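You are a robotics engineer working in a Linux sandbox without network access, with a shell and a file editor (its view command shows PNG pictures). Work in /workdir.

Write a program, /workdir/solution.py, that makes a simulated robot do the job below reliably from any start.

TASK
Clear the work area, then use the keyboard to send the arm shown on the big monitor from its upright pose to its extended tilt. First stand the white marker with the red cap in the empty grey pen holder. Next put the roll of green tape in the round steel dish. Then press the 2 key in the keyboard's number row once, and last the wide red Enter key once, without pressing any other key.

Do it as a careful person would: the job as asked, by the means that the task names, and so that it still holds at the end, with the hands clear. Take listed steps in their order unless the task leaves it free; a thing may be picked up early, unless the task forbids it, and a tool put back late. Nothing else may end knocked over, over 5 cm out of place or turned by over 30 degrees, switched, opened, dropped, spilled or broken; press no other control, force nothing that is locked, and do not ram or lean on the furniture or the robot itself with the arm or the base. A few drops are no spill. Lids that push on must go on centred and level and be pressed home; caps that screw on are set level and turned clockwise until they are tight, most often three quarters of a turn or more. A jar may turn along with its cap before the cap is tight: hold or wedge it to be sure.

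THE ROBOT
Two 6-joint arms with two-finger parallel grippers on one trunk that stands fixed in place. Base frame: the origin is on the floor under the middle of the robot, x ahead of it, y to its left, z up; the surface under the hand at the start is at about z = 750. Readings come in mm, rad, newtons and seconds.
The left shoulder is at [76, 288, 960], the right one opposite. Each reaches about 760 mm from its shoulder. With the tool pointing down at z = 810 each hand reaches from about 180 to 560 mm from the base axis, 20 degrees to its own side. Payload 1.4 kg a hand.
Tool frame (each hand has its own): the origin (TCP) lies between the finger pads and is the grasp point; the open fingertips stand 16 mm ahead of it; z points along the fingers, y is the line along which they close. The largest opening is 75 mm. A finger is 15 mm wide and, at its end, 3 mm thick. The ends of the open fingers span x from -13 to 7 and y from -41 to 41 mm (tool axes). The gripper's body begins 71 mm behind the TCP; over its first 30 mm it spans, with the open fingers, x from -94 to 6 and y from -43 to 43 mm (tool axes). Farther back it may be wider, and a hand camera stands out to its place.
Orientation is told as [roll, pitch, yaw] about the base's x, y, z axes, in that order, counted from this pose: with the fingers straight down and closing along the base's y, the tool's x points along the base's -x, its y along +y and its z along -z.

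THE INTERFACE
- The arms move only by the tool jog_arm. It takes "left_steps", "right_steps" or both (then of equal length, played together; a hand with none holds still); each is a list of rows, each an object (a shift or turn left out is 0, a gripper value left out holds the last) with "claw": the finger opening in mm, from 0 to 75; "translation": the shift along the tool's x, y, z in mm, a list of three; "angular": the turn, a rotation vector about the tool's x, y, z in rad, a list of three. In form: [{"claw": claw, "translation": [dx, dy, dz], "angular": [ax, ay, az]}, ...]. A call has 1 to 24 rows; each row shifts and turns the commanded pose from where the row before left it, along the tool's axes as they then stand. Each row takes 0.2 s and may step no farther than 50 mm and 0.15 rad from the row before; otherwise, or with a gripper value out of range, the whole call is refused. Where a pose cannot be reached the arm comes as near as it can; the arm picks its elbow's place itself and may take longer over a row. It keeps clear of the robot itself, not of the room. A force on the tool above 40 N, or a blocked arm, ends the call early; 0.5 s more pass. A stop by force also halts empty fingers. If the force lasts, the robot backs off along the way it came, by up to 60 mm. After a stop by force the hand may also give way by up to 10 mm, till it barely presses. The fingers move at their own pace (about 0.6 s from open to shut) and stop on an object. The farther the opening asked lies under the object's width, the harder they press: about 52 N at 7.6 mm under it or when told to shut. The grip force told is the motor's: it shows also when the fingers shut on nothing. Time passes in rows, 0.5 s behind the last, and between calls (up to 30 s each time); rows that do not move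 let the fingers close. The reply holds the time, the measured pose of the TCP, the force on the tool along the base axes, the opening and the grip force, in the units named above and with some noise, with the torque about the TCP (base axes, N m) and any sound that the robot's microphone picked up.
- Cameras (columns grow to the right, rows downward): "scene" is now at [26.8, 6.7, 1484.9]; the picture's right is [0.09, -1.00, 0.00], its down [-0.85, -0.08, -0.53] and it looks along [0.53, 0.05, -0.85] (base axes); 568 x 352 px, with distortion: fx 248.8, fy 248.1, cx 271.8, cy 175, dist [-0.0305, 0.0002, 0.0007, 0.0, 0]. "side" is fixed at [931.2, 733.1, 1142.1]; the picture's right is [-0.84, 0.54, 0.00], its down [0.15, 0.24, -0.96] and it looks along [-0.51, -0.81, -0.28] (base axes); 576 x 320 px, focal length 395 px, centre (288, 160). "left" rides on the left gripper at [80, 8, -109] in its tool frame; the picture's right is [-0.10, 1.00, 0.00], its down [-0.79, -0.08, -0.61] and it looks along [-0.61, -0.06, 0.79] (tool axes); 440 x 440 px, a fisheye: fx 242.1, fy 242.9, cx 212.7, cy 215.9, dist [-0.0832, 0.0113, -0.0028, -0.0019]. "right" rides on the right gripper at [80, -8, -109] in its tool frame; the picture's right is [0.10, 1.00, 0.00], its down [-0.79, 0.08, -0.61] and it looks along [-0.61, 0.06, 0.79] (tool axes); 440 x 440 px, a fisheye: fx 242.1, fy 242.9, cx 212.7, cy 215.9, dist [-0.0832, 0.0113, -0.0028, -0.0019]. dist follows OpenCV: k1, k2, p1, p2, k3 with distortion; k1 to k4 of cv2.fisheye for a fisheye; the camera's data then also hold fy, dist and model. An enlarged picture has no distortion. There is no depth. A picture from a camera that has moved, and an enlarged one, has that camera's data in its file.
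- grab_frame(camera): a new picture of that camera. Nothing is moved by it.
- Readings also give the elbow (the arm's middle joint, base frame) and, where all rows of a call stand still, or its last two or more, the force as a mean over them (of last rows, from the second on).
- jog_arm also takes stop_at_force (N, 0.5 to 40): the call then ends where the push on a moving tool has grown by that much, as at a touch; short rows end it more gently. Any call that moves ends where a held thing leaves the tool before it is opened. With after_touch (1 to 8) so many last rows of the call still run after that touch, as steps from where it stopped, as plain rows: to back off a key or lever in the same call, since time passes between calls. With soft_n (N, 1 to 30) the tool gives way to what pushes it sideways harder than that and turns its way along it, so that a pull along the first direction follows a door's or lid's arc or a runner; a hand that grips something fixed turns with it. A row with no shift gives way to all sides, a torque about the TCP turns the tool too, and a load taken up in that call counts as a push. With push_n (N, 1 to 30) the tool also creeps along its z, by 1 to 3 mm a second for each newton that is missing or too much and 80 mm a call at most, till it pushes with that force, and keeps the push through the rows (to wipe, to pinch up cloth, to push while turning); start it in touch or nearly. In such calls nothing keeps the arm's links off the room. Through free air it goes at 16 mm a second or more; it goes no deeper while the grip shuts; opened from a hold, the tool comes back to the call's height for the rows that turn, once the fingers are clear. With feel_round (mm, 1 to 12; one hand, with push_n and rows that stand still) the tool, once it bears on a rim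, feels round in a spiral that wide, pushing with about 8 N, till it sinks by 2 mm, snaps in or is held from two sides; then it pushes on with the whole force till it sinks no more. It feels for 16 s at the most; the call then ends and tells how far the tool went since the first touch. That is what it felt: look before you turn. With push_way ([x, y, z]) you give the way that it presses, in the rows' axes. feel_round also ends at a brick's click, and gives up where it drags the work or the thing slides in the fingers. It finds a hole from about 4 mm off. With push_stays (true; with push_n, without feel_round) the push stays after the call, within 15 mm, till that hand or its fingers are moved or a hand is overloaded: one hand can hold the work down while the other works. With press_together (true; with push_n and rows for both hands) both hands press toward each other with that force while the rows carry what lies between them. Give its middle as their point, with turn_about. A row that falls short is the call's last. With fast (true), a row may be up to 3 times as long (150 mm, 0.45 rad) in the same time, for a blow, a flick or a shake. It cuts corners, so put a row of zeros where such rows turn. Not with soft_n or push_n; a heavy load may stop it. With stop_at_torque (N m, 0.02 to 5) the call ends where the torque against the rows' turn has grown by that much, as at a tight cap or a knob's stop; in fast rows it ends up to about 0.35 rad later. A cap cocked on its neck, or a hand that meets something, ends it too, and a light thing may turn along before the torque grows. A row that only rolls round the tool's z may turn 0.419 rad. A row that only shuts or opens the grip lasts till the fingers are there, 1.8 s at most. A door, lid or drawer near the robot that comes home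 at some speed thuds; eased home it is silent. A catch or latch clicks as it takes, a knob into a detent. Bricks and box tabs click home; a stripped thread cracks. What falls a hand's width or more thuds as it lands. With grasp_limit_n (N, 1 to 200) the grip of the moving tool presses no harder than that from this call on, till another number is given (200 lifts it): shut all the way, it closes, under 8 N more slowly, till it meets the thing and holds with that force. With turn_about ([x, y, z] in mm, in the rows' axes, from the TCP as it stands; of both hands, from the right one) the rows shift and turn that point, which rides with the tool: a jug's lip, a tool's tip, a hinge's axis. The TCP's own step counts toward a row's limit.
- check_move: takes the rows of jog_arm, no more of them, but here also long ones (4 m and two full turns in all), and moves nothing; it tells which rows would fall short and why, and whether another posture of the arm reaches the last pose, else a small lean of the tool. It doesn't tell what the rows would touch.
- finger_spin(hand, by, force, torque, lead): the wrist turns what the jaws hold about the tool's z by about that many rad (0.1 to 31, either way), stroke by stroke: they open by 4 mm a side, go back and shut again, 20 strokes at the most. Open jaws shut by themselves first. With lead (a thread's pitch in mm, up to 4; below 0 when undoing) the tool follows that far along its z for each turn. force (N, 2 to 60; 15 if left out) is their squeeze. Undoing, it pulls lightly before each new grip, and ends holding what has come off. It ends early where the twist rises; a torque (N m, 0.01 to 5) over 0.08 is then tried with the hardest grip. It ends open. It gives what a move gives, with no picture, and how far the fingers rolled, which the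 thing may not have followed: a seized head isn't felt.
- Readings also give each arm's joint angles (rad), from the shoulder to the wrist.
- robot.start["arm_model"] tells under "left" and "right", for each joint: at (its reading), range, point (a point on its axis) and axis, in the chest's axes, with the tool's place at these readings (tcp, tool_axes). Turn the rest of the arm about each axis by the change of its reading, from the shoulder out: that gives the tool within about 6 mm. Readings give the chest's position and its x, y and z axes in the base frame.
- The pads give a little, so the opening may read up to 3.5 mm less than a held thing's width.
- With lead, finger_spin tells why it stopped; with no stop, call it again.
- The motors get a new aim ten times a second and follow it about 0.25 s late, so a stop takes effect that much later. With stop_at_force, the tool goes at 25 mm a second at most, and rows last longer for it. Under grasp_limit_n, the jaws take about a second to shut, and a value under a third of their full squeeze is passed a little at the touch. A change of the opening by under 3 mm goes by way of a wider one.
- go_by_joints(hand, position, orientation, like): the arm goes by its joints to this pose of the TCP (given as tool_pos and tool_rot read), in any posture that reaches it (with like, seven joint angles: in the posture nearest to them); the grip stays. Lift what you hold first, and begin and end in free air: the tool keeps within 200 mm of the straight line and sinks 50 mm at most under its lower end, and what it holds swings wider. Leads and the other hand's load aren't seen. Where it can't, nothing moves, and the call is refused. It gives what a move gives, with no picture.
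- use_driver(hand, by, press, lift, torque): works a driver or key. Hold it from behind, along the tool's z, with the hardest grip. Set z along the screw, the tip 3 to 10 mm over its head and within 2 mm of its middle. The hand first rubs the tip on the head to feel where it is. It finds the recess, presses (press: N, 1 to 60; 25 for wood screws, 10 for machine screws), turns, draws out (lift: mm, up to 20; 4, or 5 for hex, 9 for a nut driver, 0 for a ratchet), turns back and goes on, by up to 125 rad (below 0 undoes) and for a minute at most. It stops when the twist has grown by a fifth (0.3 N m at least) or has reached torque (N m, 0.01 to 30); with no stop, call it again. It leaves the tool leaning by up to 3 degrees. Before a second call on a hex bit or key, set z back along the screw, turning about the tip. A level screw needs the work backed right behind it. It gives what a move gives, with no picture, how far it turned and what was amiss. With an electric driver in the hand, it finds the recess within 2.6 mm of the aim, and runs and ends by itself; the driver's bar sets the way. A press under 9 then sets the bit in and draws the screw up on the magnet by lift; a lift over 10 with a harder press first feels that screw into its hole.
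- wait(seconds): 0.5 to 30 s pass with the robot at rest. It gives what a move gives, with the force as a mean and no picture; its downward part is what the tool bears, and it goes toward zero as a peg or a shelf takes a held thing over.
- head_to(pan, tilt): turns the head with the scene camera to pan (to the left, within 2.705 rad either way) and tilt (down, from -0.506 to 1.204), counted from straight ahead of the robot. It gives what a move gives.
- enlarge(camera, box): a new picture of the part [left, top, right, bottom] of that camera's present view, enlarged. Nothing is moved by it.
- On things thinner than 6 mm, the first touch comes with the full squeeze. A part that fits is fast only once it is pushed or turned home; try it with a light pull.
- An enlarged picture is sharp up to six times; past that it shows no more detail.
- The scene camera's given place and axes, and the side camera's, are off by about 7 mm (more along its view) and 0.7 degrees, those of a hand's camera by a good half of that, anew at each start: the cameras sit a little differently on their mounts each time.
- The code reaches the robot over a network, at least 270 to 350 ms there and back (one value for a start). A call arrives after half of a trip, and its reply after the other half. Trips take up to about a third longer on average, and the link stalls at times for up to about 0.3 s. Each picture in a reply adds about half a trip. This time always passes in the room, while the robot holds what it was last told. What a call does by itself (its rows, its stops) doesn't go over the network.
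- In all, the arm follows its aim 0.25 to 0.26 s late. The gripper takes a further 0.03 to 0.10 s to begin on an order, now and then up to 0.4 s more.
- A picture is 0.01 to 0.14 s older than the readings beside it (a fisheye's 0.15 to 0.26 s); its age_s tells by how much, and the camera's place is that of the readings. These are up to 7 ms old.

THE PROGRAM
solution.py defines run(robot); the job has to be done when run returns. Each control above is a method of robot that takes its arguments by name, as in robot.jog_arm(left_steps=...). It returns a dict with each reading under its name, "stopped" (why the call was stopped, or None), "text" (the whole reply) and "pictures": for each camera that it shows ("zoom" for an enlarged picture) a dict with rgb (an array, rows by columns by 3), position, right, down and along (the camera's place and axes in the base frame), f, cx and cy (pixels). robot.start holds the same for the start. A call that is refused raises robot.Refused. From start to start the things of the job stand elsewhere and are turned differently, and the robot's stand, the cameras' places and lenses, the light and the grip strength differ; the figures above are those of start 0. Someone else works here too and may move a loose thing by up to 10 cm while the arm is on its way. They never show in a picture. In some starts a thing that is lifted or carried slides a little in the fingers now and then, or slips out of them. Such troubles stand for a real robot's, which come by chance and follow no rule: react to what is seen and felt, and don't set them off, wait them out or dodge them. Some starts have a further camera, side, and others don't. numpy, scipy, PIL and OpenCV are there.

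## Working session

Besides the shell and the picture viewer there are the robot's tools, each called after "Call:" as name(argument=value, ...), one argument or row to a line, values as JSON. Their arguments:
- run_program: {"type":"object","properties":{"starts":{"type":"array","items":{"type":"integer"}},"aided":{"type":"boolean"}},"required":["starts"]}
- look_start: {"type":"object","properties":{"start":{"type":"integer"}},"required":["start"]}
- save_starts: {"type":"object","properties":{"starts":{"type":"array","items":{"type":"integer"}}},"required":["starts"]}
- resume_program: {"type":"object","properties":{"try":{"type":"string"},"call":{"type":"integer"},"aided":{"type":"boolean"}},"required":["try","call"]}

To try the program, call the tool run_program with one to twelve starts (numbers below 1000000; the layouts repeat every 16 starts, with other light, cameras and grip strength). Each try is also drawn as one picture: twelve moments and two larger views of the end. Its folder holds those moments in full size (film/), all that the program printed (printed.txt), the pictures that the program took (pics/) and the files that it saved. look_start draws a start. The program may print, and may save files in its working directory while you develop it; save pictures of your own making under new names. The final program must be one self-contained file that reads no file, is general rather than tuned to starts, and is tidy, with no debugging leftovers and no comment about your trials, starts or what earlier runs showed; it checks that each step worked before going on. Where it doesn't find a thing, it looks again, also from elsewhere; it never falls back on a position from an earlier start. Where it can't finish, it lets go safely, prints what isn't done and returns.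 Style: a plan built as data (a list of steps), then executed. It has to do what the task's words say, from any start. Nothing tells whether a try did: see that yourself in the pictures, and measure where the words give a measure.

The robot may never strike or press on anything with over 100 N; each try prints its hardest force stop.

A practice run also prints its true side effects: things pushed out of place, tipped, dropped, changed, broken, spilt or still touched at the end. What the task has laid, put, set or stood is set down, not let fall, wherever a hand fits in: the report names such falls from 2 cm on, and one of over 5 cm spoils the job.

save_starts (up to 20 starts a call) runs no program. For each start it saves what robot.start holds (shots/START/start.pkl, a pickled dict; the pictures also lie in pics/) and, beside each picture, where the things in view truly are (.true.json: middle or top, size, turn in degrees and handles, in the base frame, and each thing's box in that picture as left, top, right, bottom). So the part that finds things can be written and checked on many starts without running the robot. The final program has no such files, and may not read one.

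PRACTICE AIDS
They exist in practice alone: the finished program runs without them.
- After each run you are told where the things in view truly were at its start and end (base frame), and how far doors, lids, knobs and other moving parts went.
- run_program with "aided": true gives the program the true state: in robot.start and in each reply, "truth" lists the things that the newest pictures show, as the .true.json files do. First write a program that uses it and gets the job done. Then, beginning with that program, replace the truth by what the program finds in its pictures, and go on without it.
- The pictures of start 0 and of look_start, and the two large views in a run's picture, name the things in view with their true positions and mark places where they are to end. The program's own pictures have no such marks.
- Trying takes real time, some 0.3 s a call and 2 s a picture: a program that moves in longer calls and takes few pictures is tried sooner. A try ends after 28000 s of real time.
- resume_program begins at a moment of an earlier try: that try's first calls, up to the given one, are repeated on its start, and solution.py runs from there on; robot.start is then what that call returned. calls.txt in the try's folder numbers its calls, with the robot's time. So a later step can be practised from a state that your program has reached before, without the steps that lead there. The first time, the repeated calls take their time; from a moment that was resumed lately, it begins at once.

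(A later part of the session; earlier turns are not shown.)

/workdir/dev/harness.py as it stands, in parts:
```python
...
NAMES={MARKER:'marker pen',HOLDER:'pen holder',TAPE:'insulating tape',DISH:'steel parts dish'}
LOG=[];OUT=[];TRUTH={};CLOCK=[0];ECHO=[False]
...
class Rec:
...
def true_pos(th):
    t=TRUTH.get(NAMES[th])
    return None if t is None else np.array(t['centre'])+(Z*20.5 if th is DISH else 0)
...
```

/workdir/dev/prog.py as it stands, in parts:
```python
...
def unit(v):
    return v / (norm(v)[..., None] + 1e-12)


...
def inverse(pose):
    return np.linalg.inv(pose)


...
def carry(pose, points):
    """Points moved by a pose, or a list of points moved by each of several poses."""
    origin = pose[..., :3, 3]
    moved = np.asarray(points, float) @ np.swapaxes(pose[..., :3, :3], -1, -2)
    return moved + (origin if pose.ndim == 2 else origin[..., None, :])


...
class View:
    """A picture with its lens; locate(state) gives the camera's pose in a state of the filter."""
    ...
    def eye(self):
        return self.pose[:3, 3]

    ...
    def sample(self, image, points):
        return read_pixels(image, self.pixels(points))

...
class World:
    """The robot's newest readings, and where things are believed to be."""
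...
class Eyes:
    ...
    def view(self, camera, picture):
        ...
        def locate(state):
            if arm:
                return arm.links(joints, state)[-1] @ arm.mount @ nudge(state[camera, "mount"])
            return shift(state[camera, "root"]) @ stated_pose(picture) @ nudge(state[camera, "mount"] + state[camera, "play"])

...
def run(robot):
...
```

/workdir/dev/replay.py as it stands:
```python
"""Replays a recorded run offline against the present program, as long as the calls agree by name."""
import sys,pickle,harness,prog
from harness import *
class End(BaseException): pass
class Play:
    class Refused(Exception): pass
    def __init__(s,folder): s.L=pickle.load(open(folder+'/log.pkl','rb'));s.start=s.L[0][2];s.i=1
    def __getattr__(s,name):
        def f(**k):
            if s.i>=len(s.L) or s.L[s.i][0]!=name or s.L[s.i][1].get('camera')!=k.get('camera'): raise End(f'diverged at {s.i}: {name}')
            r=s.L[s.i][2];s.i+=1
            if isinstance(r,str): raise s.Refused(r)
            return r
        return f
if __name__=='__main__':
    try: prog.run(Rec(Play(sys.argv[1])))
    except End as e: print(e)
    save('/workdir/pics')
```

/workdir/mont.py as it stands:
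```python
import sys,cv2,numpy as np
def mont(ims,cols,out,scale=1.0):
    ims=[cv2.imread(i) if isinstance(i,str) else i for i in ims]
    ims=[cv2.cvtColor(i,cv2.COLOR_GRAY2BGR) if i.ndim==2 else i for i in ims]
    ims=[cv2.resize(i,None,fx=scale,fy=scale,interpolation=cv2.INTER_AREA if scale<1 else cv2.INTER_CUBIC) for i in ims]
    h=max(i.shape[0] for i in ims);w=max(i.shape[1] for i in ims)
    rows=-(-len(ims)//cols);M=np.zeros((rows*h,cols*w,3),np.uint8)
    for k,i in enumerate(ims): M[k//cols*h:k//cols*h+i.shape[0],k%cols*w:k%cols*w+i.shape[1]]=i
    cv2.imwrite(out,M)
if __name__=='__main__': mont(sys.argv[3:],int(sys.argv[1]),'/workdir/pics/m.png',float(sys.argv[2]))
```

Call:
run_program(
  starts=[0,6,10,11],
  aided=true,
)

```text
start 0: the program ran to its end; ended at 338 s after 197 calls; force stops 0; side effects: none; picture: runs/006_start0/film.png
truly, at the start (base frame, mm): marker pen middle [580.0, -308.0, 759.0], turned 16.0 degrees; pen holder middle [494.0, -173.0, 797.0], turned -54.0 degrees; insulating tape middle [696.0, -47.0, 775.0], turned -90.0 degrees; steel parts dish middle [695.0, 190.0, 771.0], turned -90.0 degrees; two key middle [571.0, 346.0, 786.0], slid to -0.0 (shut 0.0, open 4.0); enter key middle [533.0, 130.0, 783.0], slid to -0.0 (shut 0.0, open 4.0); bolt middle [400.0, -570.0, 759.0], turned -10.0 degrees; nut middle [475.0, -565.0, 754.0], turned -90.0 degrees; washer middle [520.0, -570.0, 751.0], turned -90.0 degrees; bolt middle [390.0, -605.0, 759.0], turned 7.0 degrees; nut middle [485.0, -595.0, 754.0], turned -70.0 degrees; washer middle [540.0, -600.0, 751.0], turned -90.0 degrees; menu key middle [495.0, 144.0, 780.0], slid to -0.0 (shut 0.0, open 4.0); right ctrl key middle [495.0, 120.0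, 780.0], slid to -0.0 (shut 0.0, open 4.0); system key middle [495.0, 168.0, 780.0], slid to -0.0 (shut 0.0, open 4.0); left arrow key middle [495.0, 94.0, 780.0], slid to -0.0 (shut 0.0, open 4.0)
truly, at the end (base frame, mm): marker pen middle [441.0, -186.0, 758.0], turned -53.0 degrees; pen holder middle [505.0, -166.0, 797.0], turned -43.0 degrees; insulating tape middle [696.0, -47.0, 775.0], turned -90.0 degrees; steel parts dish middle [695.0, 190.0, 771.0], turned -90.0 degrees; two key middle [571.0, 346.0, 786.0], slid to -0.0 (shut 0.0, open 4.0); enter key middle [533.0, 130.0, 783.0], slid to -0.0 (shut 0.0, open 4.0); bolt middle [400.0, -570.0, 759.0], turned -10.0 degrees; bolt middle [390.0, -605.0, 759.0], turned 7.0 degrees; nut middle [475.0, -565.0, 754.0], turned -90.0 degrees; nut middle [485.0, -595.0, 754.0], turned -70.0 degrees; ctrl key middle [495.0, 382.0, 780.0], slid to -0.0 (shut 0.0, open 4.0); function key middle [495.0, 358.0, 780.0], slid to -0.0 (shut 0.0, open 4.0); shift key middle [514.0, 372.0, 782.0], slid to -0.0 (shut 0.0, open 4.0); alt key middle [495.0, 334.0, 780.0], slid to -0.0 (shut 0.0, open 4.0); test disc middle [485.0, -750.0, 822.0], turned to -0.0 degrees (shut 0.0, open 360.0); washer middle [520.0, -570.0, 751.0], turned -90.0 degrees
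truly, parts that move: two key slides from 0 (shut) to 4 (open) mm: -0 at the start, -0 to -0 on the way, -0 at the end; enter key slides from 0 (shut) to 4 (open) mm: -0 at the start, -0 to -0 on the way, -0 at the end; menu key slides from 0 (shut) to 4 (open) mm: -0 at the start, -0 to -0 on the way, -0 at the end; right ctrl key slides from 0 (shut) to 4 (open) mm: -0 at the start, -0 to -0 on the way, -0 at the end; system key slides from 0 (shut) to 4 (open) mm: -0 at the start, -0 to -0 on the way, -0 at the end; left arrow key slides from 0 (shut) to 4 (open) mm: -0 at the start, -0 to -0 on the way, -0 at the end; run switch turns from -22 (shut) to 22 (open) degrees: -22 at the start, -22 to -22 on the way, -22 at the end; right arrow key slides from 0 (shut) to 4 (open) mm: -0 at the start, -0 to -0 on the way, -0 at the end
Done: find the things and calibrate the arms
Setback: no arm can bring the marker into the pen holder
Setback: no arm can bring the marker into the pen holder
Setback: no arm can bring the marker into the pen holder
Setback: no arm can bring the marker into the pen holder
Setback: no arm can bring the marker into the pen holder
Not done: stand the marker in the pen holder; put the tape in the dish; press the 2 key; press the Enter key
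cpu 42s calls 198

start 6: the program ran to its end; ended at 318 s after 227 calls; force stops 0; side effects: marker on the floor; marker was dropped, not set down; picture: runs/006_start6/film.png
truly, at the start (base frame, mm): marker pen middle [702.0, -226.0, 759.0], turned 28.0 degrees; pen holder middle [543.0, -305.0, 797.0], turned 150.0 degrees; insulating tape middle [632.0, 70.0, 775.0], turned -45.0 degrees; steel parts dish middle [463.0, 237.0, 771.0], turned -45.0 degrees; two key middle [265.0, 260.0, 786.0], slid to -0.0 (shut 0.0, open 4.0); enter key middle [391.0, 80.0, 783.0], slid to -0.0 (shut 0.0, open 4.0); f four key middle [323.0, 237.0, 788.0], slid to -0.0 (shut 0.0, open 4.0); f five key middle [343.0, 217.0, 788.0], slid to -0.0 (shut 0.0, open 4.0); f three key middle [310.0, 250.0, 788.0], slid to -0.0 (shut 0.0, open 4.0); f six key middle [357.0, 203.0, 788.0], slid to -0.0 (shut 0.0, open 4.0); f two key middle [296.0, 264.0, 788.0], slid to -0.0 (shut 0.0, open 4.0); tissue middle [403.0, 360.0, 750.0], its own corners [[327.0, 353.0, 750.0], [420.0, 286.0, 750.0], [479.0, 366.0, 750.0], [386.0, 434.0, 750.0]], 100% lying open; phone middle [425.0, 366.0, 754.0], turned -36.0 degrees; f seven key middle [370.0, 190.0, 788.0], slid to -0.0 (shut 0.0, open 4.0); f one key middle [283.0, 277.0, 788.0], slid to -0.0 (shut 0.0, open 4.0); five key middle [306.0, 219.0, 786.0], slid to -0.0 (shut 0.0, open 4.0)
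truly, at the end (base frame, mm): marker pen middle [408.0, -476.0, 9.0], turned 48.0 degrees; pen holder middle [552.0, -290.0, 797.0], turned 149.0 degrees; insulating tape middle [632.0, 70.0, 775.0], turned -45.0 degrees; steel parts dish middle [463.0, 237.0, 771.0], turned -45.0 degrees; two key middle [265.0, 260.0, 786.0], slid to -0.0 (shut 0.0, open 4.0); enter key middle [391.0, 80.0, 783.0], slid to -0.0 (shut 0.0, open 4.0); crumpled tissue middle [340.0, 407.0, 764.0], its own corners [[293.0, 381.0, 750.0], [366.0, 367.0, 752.0], [390.0, 424.0, 753.0], [312.0, 454.0, 754.0]], 82% lying open; charging lead middle [348.0, 637.0, 769.0]; escape key middle [256.0, 304.0, 788.0], slid to -0.0 (shut 0.0, open 4.0); spare lead middle [375.0, 628.0, 767.0]; backtick key middle [238.0, 287.0, 786.0], slid to -0.0 (shut 0.0, open 4.0); phone middle [406.0, 524.0, 756.0], turned -15.0 degrees; one key middle [252.0, 273.0, 786.0], slid to -0.0 (shut 0.0, open 4.0); tab key middle [228.0, 270.0, 784.0], slid to -0.0 (shut 0.0, open 4.0); f one key middle [283.0, 277.0, 788.0], slid to -0.0 (shut 0.0, open 4.0); caps lock key middle [216.0, 255.0, 783.0], slid to -0.0 (shut 0.0, open 4.0)
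truly, parts that move: two key slides from 0 (shut) to 4 (open) mm: -0 at the start, -0 to -0 on the way, -0 at the end; enter key slides from 0 (shut) to 4 (open) mm: -0 at the start, -0 to -0 on the way, -0 at the end; f four key slides from 0 (shut) to 4 (open) mm: -0 at the start, -0 to -0 on the way, -0 at the end; f five key slides from 0 (shut) to 4 (open) mm: -0 at the start, -0 to -0 on the way, -0 at the end; f three key slides from 0 (shut) to 4 (open) mm: -0 at the start, -0 to -0 on the way, -0 at the end; f six key slides from 0 (shut) to 4 (open) mm: -0 at the start, -0 to -0 on the way, -0 at the end; f two key slides from 0 (shut) to 4 (open) mm: -0 at the start, -0 to -0 on the way, -0 at the end; f seven key slides from 0 (shut) to 4 (open) mm: -0 at the start, -0 to -0 on the way, -0 at the end
Done: find the things and calibrate the arms
Setback: the left arm does not reach there
Setback: the left arm does not reach there
Setback: the left arm does not reach there
Setback: the left arm does not reach there
Setback: the left arm does not reach there
Not done: stand the marker in the pen holder; put the tape in the dish; press the 2 key; press the Enter key
cpu 25s calls 228

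start 10: the program ran to its end; ended at 68 s after 66 calls; force stops 0; side effects: none; picture: runs/006_start10/film.png
truly, at the start (base frame, mm): marker pen middle [105.0, -658.0, 759.0], turned -139.0 degrees; pen holder middle [25.0, -532.0, 797.0], turned -77.0 degrees; insulating tape middle [424.0, -561.0, 775.0], turned -135.0 degrees; steel parts dish middle [590.0, -392.0, 771.0], turned -135.0 degrees; two key middle [613.0, -194.0, 786.0], slid to -0.0 (shut 0.0, open 4.0); enter key middle [433.0, -321.0, 783.0], slid to -0.0 (shut 0.0, open 4.0); nut middle [-99.0, -771.0, 754.0], turned -135.0 degrees; bolt middle [-156.0, -721.0, 759.0], turned -55.0 degrees; washer middle [-71.0, -806.0, 751.0], turned -135.0 degrees; upper door latch middle [258.0, -915.0, 934.0], turned to 0.0 degrees (shut 0.0, open 90.0); nut middle [-113.0, -799.0, 754.0], turned -115.0 degrees; bolt middle [-187.0, -739.0, 759.0], turned -38.0 degrees; right arrow key middle [354.0, -346.0, 780.0], slid to -0.0 (shut 0.0, open 4.0); washer middle [-78.0, -841.0, 751.0], turned -135.0 degrees; page down key middle [394.0, -386.0, 784.0], slid to -0.0 (shut 0.0, open 4.0); barrel plug middle [346.0, -775.0, 755.0], turned -146.0 degrees
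truly, at the end (base frame, mm): marker pen middle [105.0, -658.0, 759.0], turned -139.0 degrees; pen holder middle [25.0, -532.0, 797.0], turned -77.0 degrees; insulating tape middle [424.0, -561.0, 775.0], turned -135.0 degrees; steel parts dish middle [590.0, -392.0, 771.0], turned -135.0 degrees; two key middle [613.0, -194.0, 786.0], slid to -0.0 (shut 0.0, open 4.0); enter key middle [433.0, -321.0, 783.0], slid to -0.0 (shut 0.0, open 4.0); page down key middle [394.0, -386.0, 784.0], slid to -0.0 (shut 0.0, open 4.0); right arrow key middle [354.0, -346.0, 780.0], slid to -0.0 (shut 0.0, open 4.0); page up key middle [408.0, -400.0, 786.0], slid to -0.0 (shut 0.0, open 4.0); pause key middle [425.0, -417.0, 788.0], slid to -0.0 (shut 0.0, open 4.0); up arrow key middle [381.0, -346.0, 781.0], slid to -0.0 (shut 0.0, open 4.0); end key middle [408.0, -373.0, 784.0], slid to -0.0 (shut 0.0, open 4.0); down arrow key middle [368.0, -333.0, 780.0], slid to -0.0 (shut 0.0, open 4.0); home key middle [421.0, -386.0, 786.0], slid to -0.0 (shut 0.0, open 4.0); scroll lock key middle [439.0, -404.0, 788.0], slid to -0.0 (shut 0.0, open 4.0); mounting plate middle [445.0, -582.0, 758.0], turned -135.0 degrees
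truly, parts that move: two key slides from 0 (shut) to 4 (open) mm: -0 at the start, -0 to -0 on the way, -0 at the end; enter key slides from 0 (shut) to 4 (open) mm: -0 at the start, -0 to -0 on the way, -0 at the end; upper door latch turns from 0 (shut) to 90 (open) degrees: 0 at the start, 0 to 0 on the way, 0 at the end; right arrow key slides from 0 (shut) to 4 (open) mm: -0 at the start, -0 to -0 on the way, -0 at the end; page down key slides from 0 (shut) to 4 (open) mm: -0 at the start, -0 to -0 on the way, -0 at the end; page up key slides from 0 (shut) to 4 (open) mm: -0 at the start, -0 to -0 on the way, -0 at the end; pause key slides from 0 (shut) to 4 (open) mm: -0 at the start, -0 to -0 on the way, -0 at the end; up arrow key slides from 0 (shut) to 4 (open) mm: -0 at the start, -0 to -0 on the way, -0 at the end
Setback: the left arm does not reach there
Setback: the left arm does not reach there
Setback: the left arm does not reach there
Setback: the left arm does not reach there
Not done: find the things and calibrate the arms; stand the marker in the pen holder; put the tape in the dish; press the 2 key; press the Enter key
cpu 4s calls 67

start 11: the program ran to its end; ended at 333 s after 197 calls; force stops 0; side effects: none; picture: runs/006_start11/film.png
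truly, at the start (base frame, mm): marker pen middle [411.0, -351.0, 759.0], turned -24.0 degrees; pen holder middle [396.0, -259.0, 797.0], turned 141.0 degrees; insulating tape middle [646.0, -47.0, 775.0], turned -90.0 degrees; steel parts dish middle [727.0, 208.0, 771.0], turned -5.0 degrees; two key middle [521.0, 346.0, 786.0], slid to -0.0 (shut 0.0, open 4.0); enter key middle [483.0, 130.0, 783.0], slid to -0.0 (shut 0.0, open 4.0); nut middle [425.0, -565.0, 754.0], turned -90.0 degrees; bolt middle [350.0, -570.0, 759.0], turned -10.0 degrees; washer middle [470.0, -570.0, 751.0], turned -90.0 degrees; right ctrl key middle [445.0, 120.0, 780.0], slid to -0.0 (shut 0.0, open 4.0); menu key middle [445.0, 144.0, 780.0], slid to -0.0 (shut 0.0, open 4.0); nut middle [435.0, -595.0, 754.0], turned -70.0 degrees; left arrow key middle [445.0, 94.0, 780.0], slid to -0.0 (shut 0.0, open 4.0); system key middle [445.0, 168.0, 780.0], slid to -0.0 (shut 0.0, open 4.0); down arrow key middle [445.0, 75.0, 780.0], slid to -0.0 (shut 0.0, open 4.0); right alt key middle [445.0, 191.0, 780.0], slid to -0.0 (shut 0.0, open 4.0)
truly, at the end (base frame, mm): marker pen middle [395.0, -264.0, 821.0], turned 60.0 degrees; pen holder middle [396.0, -259.0, 797.0], turned 141.0 degrees; insulating tape middle [732.0, 209.0, 773.0], turned -117.0 degrees; steel parts dish middle [727.0, 208.0, 771.0], turned -5.0 degrees; two key middle [521.0, 346.0, 786.0], slid to -0.0 (shut 0.0, open 4.0); enter key middle [483.0, 130.0, 783.0], slid to -0.0 (shut 0.0, open 4.0); bolt middle [350.0, -570.0, 759.0], turned -10.0 degrees; bolt middle [340.0, -605.0, 759.0], turned 7.0 degrees; nut middle [425.0, -565.0, 754.0], turned -90.0 degrees; nut middle [435.0, -595.0, 754.0],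 turned -70.0 degrees; ctrl key middle [445.0, 382.0, 780.0], slid to -0.0 (shut 0.0, open 4.0); function key middle [445.0, 358.0, 780.0], slid to -0.0 (shut 0.0, open 4.0); shift key middle [464.0, 372.0, 782.0], slid to -0.0 (shut 0.0, open 4.0); washer middle [470.0, -570.0, 751.0], turned -90.0 degrees; alt key middle [445.0, 334.0, 780.0], slid to -0.0 (shut 0.0, open 4.0); test disc middle [435.0, -750.0, 822.0], turned to -0.0 degrees (shut 0.0, open 360.0)
truly, parts that move: two key slides from 0 (shut) to 4 (open) mm: -0 at the start, -0 to -0 on the way, -0 at the end; enter key slides from 0 (shut) to 4 (open) mm: -0 at the start, -0 to -0 on the way, -0 at the end; right ctrl key slides from 0 (shut) to 4 (open) mm: -0 at the start, -0 to -0 on the way, -0 at the end; menu key slides from 0 (shut) to 4 (open) mm: -0 at the start, -0 to -0 on the way, -0 at the end; left arrow key slides from 0 (shut) to 4 (open) mm: -0 at the start, -0 to -0 on the way, -0 at the end; system key slides from 0 (shut) to 4 (open) mm: -0 at the start, -0 to -0 on the way, -0 at the end; down arrow key slides from 0 (shut) to 4 (open) mm: -0 at the start, -0 to -0 on the way, -0 at the end; right alt key slides from 0 (shut) to 4 (open) mm: -0 at the start, -0 to -0 on the way, -0 at the end
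Done: find the things and calibrate the arms
Done: stand the marker in the pen holder
Done: put the tape in the dish
Done: press the 2 key
Done: press the Enter key
cpu 22s calls 198
```

```bash
cd /workdir/runs && for s in 0 6; do sed -n '/> take/,/slide right.*950/p' 006_start$s/diag.txt | head -24 | cut -c1-170 | sed 's/  */ /g; s/-> None//; s/lag \[[^]]*\]//'; echo; done; cd .. && python -c "
import cv2,numpy as np
a=cv2.imread('runs/006_start0/fits.jpg');b=cv2.imread('runs/006_start6/fits.jpg')
cv2.imwrite('pics/m.png',np.vstack([a[440:660],b[220:660]]))"
```

```text
[77 117s] > take right marker ..
[78 120s] set_fingers right 46.00  46.0
[79 123s] go right [ 526.8 -320.6 825.9]  miss [-2.9 -0.1 -2.6]  F [5.5, -0.2, -0.4]
[80 123s] spot scene pen holder -> True match 0.85 at [ 494.1 -170.1 797.1] h 126 ERR [0.1 2.9 0.1]
[82 125s] spot right marker -> True match 0.88 at [ 580.6 -305.6 758.4] h 16 ERR [ 0.6 2.4 -0.6]
[84 129s] slide right [ 531.5 -319.5 792.9]  miss [-0.4 -0.9 0.9]  F [-2.1, -0.7, 1.7]
[87 134s] slide right [ 532.6 -319.2 769.3]  miss [-0.3 1.2 -0.2]  F [-0.2, 0.0, 2.1]
[88 135s] set_fingers right 0  15.6
[89 138s] slide right [ 527.9 -320.5 825.6]  miss [-3. -0.1 -3.2]  F [0.2, -0.2, -2.3]
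[91 139s] spot_load right -> True match 0.97 pinch [-47.6 0.1 4.9] tilt 37.9 x [-7.9 0.1 -6.1] y [ 0.1 10. 0. ] w 15.6 ERR [ 4.3 3.2 -2.4]
[91 139s] > stow right
[92 146s] go right [ 493.2 -182.4 986.1]  miss [-2.2 -1.8 -5.2]  F [-3.7, 0.1, -0.5]
[94 147s] spot_load right -> True match 0.99 pinch [-49.4 0. 10.9] tilt 64.3 x [-4.3 0.1 -9. ] y [ 0.2 10. 0. ] w 15.6 ERR [ 9.5 34.5 7.4]
[95 147s] spot scene pen holder -> True match 0.78 at [ 495.1 -170.2 797.1] h 126 ERR [1.1 2.8 0.1]
[97 149s] spot right pen holder -> False match 0.00
[99 155s] slide right [ 492.9 -185. 982.6]  miss [-0.4 0.3 -2.3]  F [4.8, -0.8, 0.9]
[100 158s] slide right [ 492.9 -185. 882.6]  miss [-0.3 -1. 0.2]  F [-0.3, 0.0, 2.3]
[101 159s] set_fingers right 46.00  45.6
[102 161s] slide right [ 490.5 -204.3 933.1]  miss [-0.5 -0.3 -3.3]  F [-0.4, 0.0, -2.6]
[103 163s] slide right [ 490.1 -204.6 950. ]  miss [-1.8 0.3 -0.4]  F [0.0, 0.6, -1.6]

[72 119s] > take right marker ..
[73 122s] set_fingers right 46.00  45.9
[74 126s] go right [ 645.9 -260.6 824.4]  miss [-4.9 -1.2 -5.6]  F [5.0, -1.2, 0.0]
[75 126s] spot scene pen holder -> True match 0.82 at [ 533.1 -308. 797. ] h 149 ERR [-9.9 -3. -0. ]
[77 128s] spot right marker -> True match 0.99 at [ 692.5 -229.2 758.5] h 28 ERR [-9.5 -3.2 -0.5]
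[79 132s] slide right [ 649.5 -257.2 792. ]  miss [ 0.4 1.1 -0. ]  F [-11.5, 0.4, -0.3]
[83 138s] slide right [ 650.2 -256. 768.6]  miss [-0.1 0.3 -0.3]  F [-9.0, 0.1, 2.5]
[84 140s] set_fingers right 0  15.4
[85 142s] slide right [ 647.1 -260.9 824.1]  miss [-1.2 1.7 1.9]  F [1.7, 0.9, -2.2]
[87 143s] spot_load right -> True match 0.73 pinch [-48.7 0.4 5.9] tilt 44.0 x [-7.2 0.1 -6.9] y [ 0.1 10. 0. ] w 15.4 ERR [-4.5 -5.2 2.2]
[87 143s] > stow right
[89 151s] go right [ 528.2 -319.5 987.8]  miss [-1.4 0.3 -3.1]  F [-4.4, 3.5, -0.2]
[91 153s] spot_load right -> True match 1.00 pinch [-51.1 -0.1 9.4] tilt 61.8 x [-4.7 0. -8.8] y [ 0.1 10. 0. ] w 15.4 ERR [ 1.6 12.8 1.2]
[92 153s] spot scene pen holder -> True match 0.85 at [ 533.5 -307.8 797. ] h 149 ERR [-9.5 -2.8 0. ]
[94 155s] spot right pen holder -> False match 0.17
[97 161s] slide right [ 527.3 -320.3 983.9]  miss [ 0.6 -0.7 -2.3]  F [-0.9, 0.8, -1.6]
[98 164s] slide right [ 527.3 -320.3 883.9]  miss [-2.4 -0.5 -1.9]  F [0.0, -0.3, 0.8]
[99 166s] SOUND heard: thud, thud
[99 166s] set_fingers right 46.00  46.5
[100 168s] slide right [ 518.2 -339.4 933.6]  miss [-1.7 0.4 0.7]  F [6.1, -1.7, -1.2]
[101 169s] slide right [ 516.5 -339. 950. ]  miss [-1.1 1.2 -2.3]  F [0.1, -0.5, -1.8]
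```

View /workdir/pics/m.png

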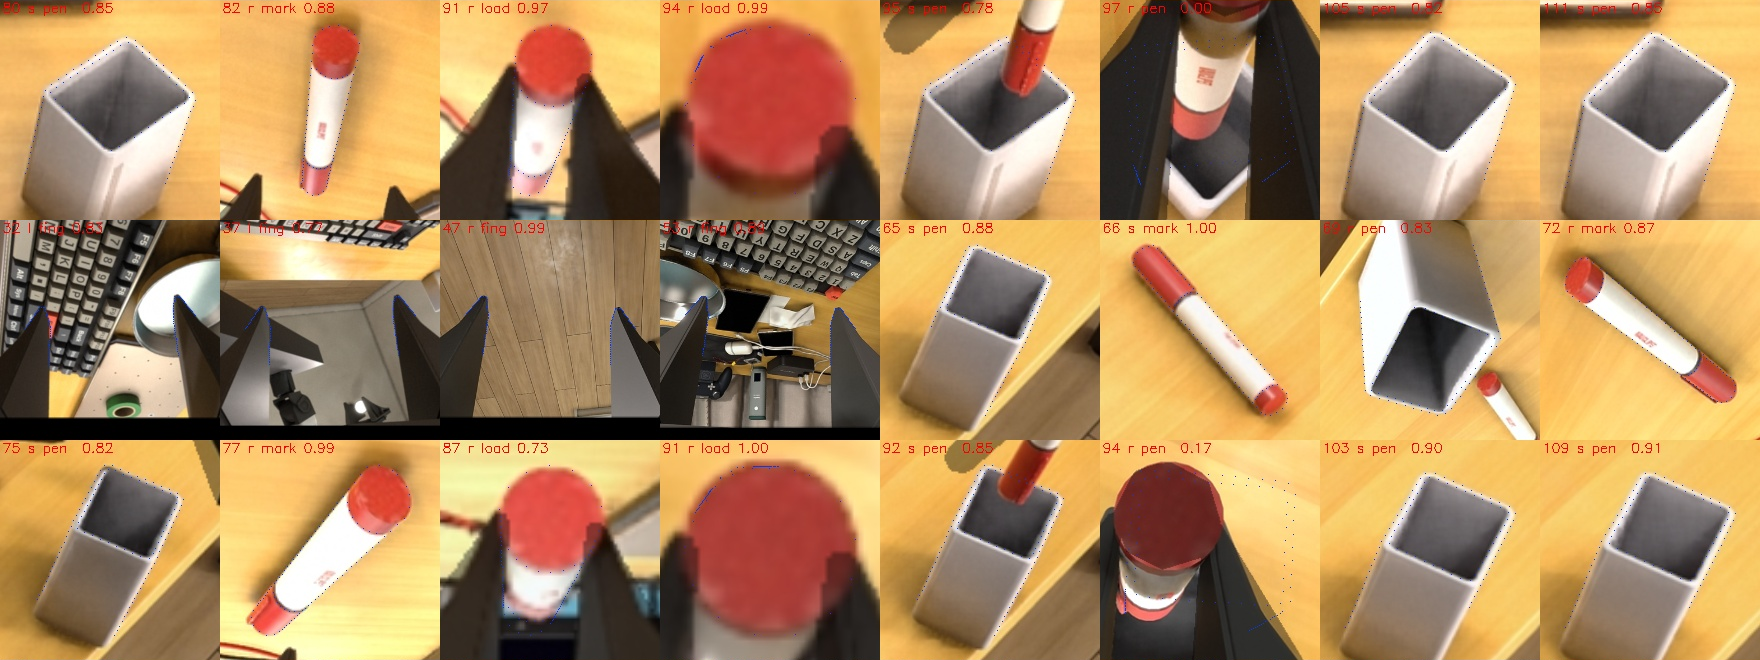

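```bash
cd /workdir/dev && cat > t4.py <<'E'
# collect (thing, view, fitted pose, believed place) from replays
import replay,harness,prog,sys,pickle
from harness import *
D=[]
f=World.note_thing
def g(s,view,thing,pose):
    f(s,view,thing,pose);P=view.locate(s.belief.state);T=P@inverse(view.pose)@pose
    pic=list(LOG[-1][2]['pictures'].values())[0];t=true_pos(thing);k=TRUTH['two key']['handles'][0]
    D.append(dict(name=thing.name,pic=pic,cam=view.camera,P=P,T=T,true=t,gauge=s.belief.state['keyboard'][:2]-k[:2],clear=view.clear,n=len(LOG),run=r,yaw=TRUTH[NAMES[thing]]['yaw']))
World.note_thing=g
for r in('006_start0','006_start6','006_start11'):
    LOG.clear()
    try: prog.run(Rec(replay.Play('/workdir/runs/'+r)))
    except replay.End as e: print(e)
pickle.dump(D,open('sight.pkl','wb'))
E
python t4.py >/dev/null; cat > t5.py <<'E'
import sys;sys.path.insert(0,'/workdir')
from prog import *
import pickle
from mont import mont
np.set_printoptions(precision=1,suppress=True,linewidth=170)
D=pickle.load(open('sight.pkl','rb'));ims=[]
for d in D:
    v=View(d['pic'],d['cam'],lambda s:d['P'],None)
    if d['n']>60 and (d['cam']!='scene' and d['n']<150): print(d['run'],d['n'],d['name'],d['cam'],d['T'][:3,3]-d['true']-[*d['gauge'],0],(v.eye-d['true']).round())
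    if d['name']=='marker' and d['n']>60 and len(ims)<5 and abs(unit(carry(inverse(d['T']),v.eye))[0])<.75:
        T=d['T'].copy();u=T[:3,3]-v.eye;T[:3,3]=v.eye+u*(758.7-v.eye[2])/u[2]
        e=carry(inverse(T),v.eye);a=unit(np.cross(e,X))
        x,y=np.meshgrid(np.arange(-80,80,.125),np.arange(-13,13,.125));im=v.sample(v.rgb,carry(T,x[...,None]*X+y[...,None]*a)).astype(np.uint8)[:,:,::-1].copy()
        for xx in(-67.5,-58.5,22.5,67.5): im[::2,int((xx+80)*8)]=(255,0,0)
        for yy in(-9,-8,8,9): im[int((yy+13)*8),::4]=(255,0,0)
        ims.append(im)
mont(ims[:4],1,'/workdir/pics/m.png')
E
python t5.py
```

```text
006_start0 74 pen holder right [-2.2 -1.   1.1] [-102.  -70.  236.]
006_start0 77 marker right [-0.2 -1.5 -4.4] [-136.    5.  250.]
006_start0 82 marker right [ 0.5 -1.2 -1.9] [-171.  -56.  103.]
006_start0 118 pen holder right [-0.7 -1.7  0.5] [-119.  -44.  245.]
006_start0 121 marker right [-2.2 -2.1  2. ] [-74. -99. 253.]
006_start0 135 pen holder right [-0.6 -1.7 -0.1] [-125.  -89.  224.]
006_start0 138 marker right [-1.7 -1.5  0.5] [-83. -93. 242.]
006_start6 69 pen holder right [-8.3 -1.6 -1.3] [-168.  -15.  226.]
006_start6 72 marker right [-6.4 -1.1 -3.5] [-218.  -18.  194.]
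006_start6 77 marker right [-7.5 -0.1 -1.5] [-136. -143.   75.]
006_start11 72 pen holder right [-2.8  0.3  2. ] [-79. -39. 253.]
006_start11 75 marker right [-2.6  1.1 -1.7] [-73.  27. 267.]
006_start11 80 marker right [-4.9  2.5  1.3] [ -3.  -6. 186.]
006_start11 111 dish left [-6.2 -0.   2.1] [-198.   87.  179.]
006_start11 116 tape right [-0.4  2.  -3.4] [-158. -112.  179.]
006_start11 123 tape left [ 0.9 -0.7 -2.6] [-151.   29.   80.]
006_start11 138 dish left [-1.5  0.2 -0.1] [-126.   71.   49.]
```

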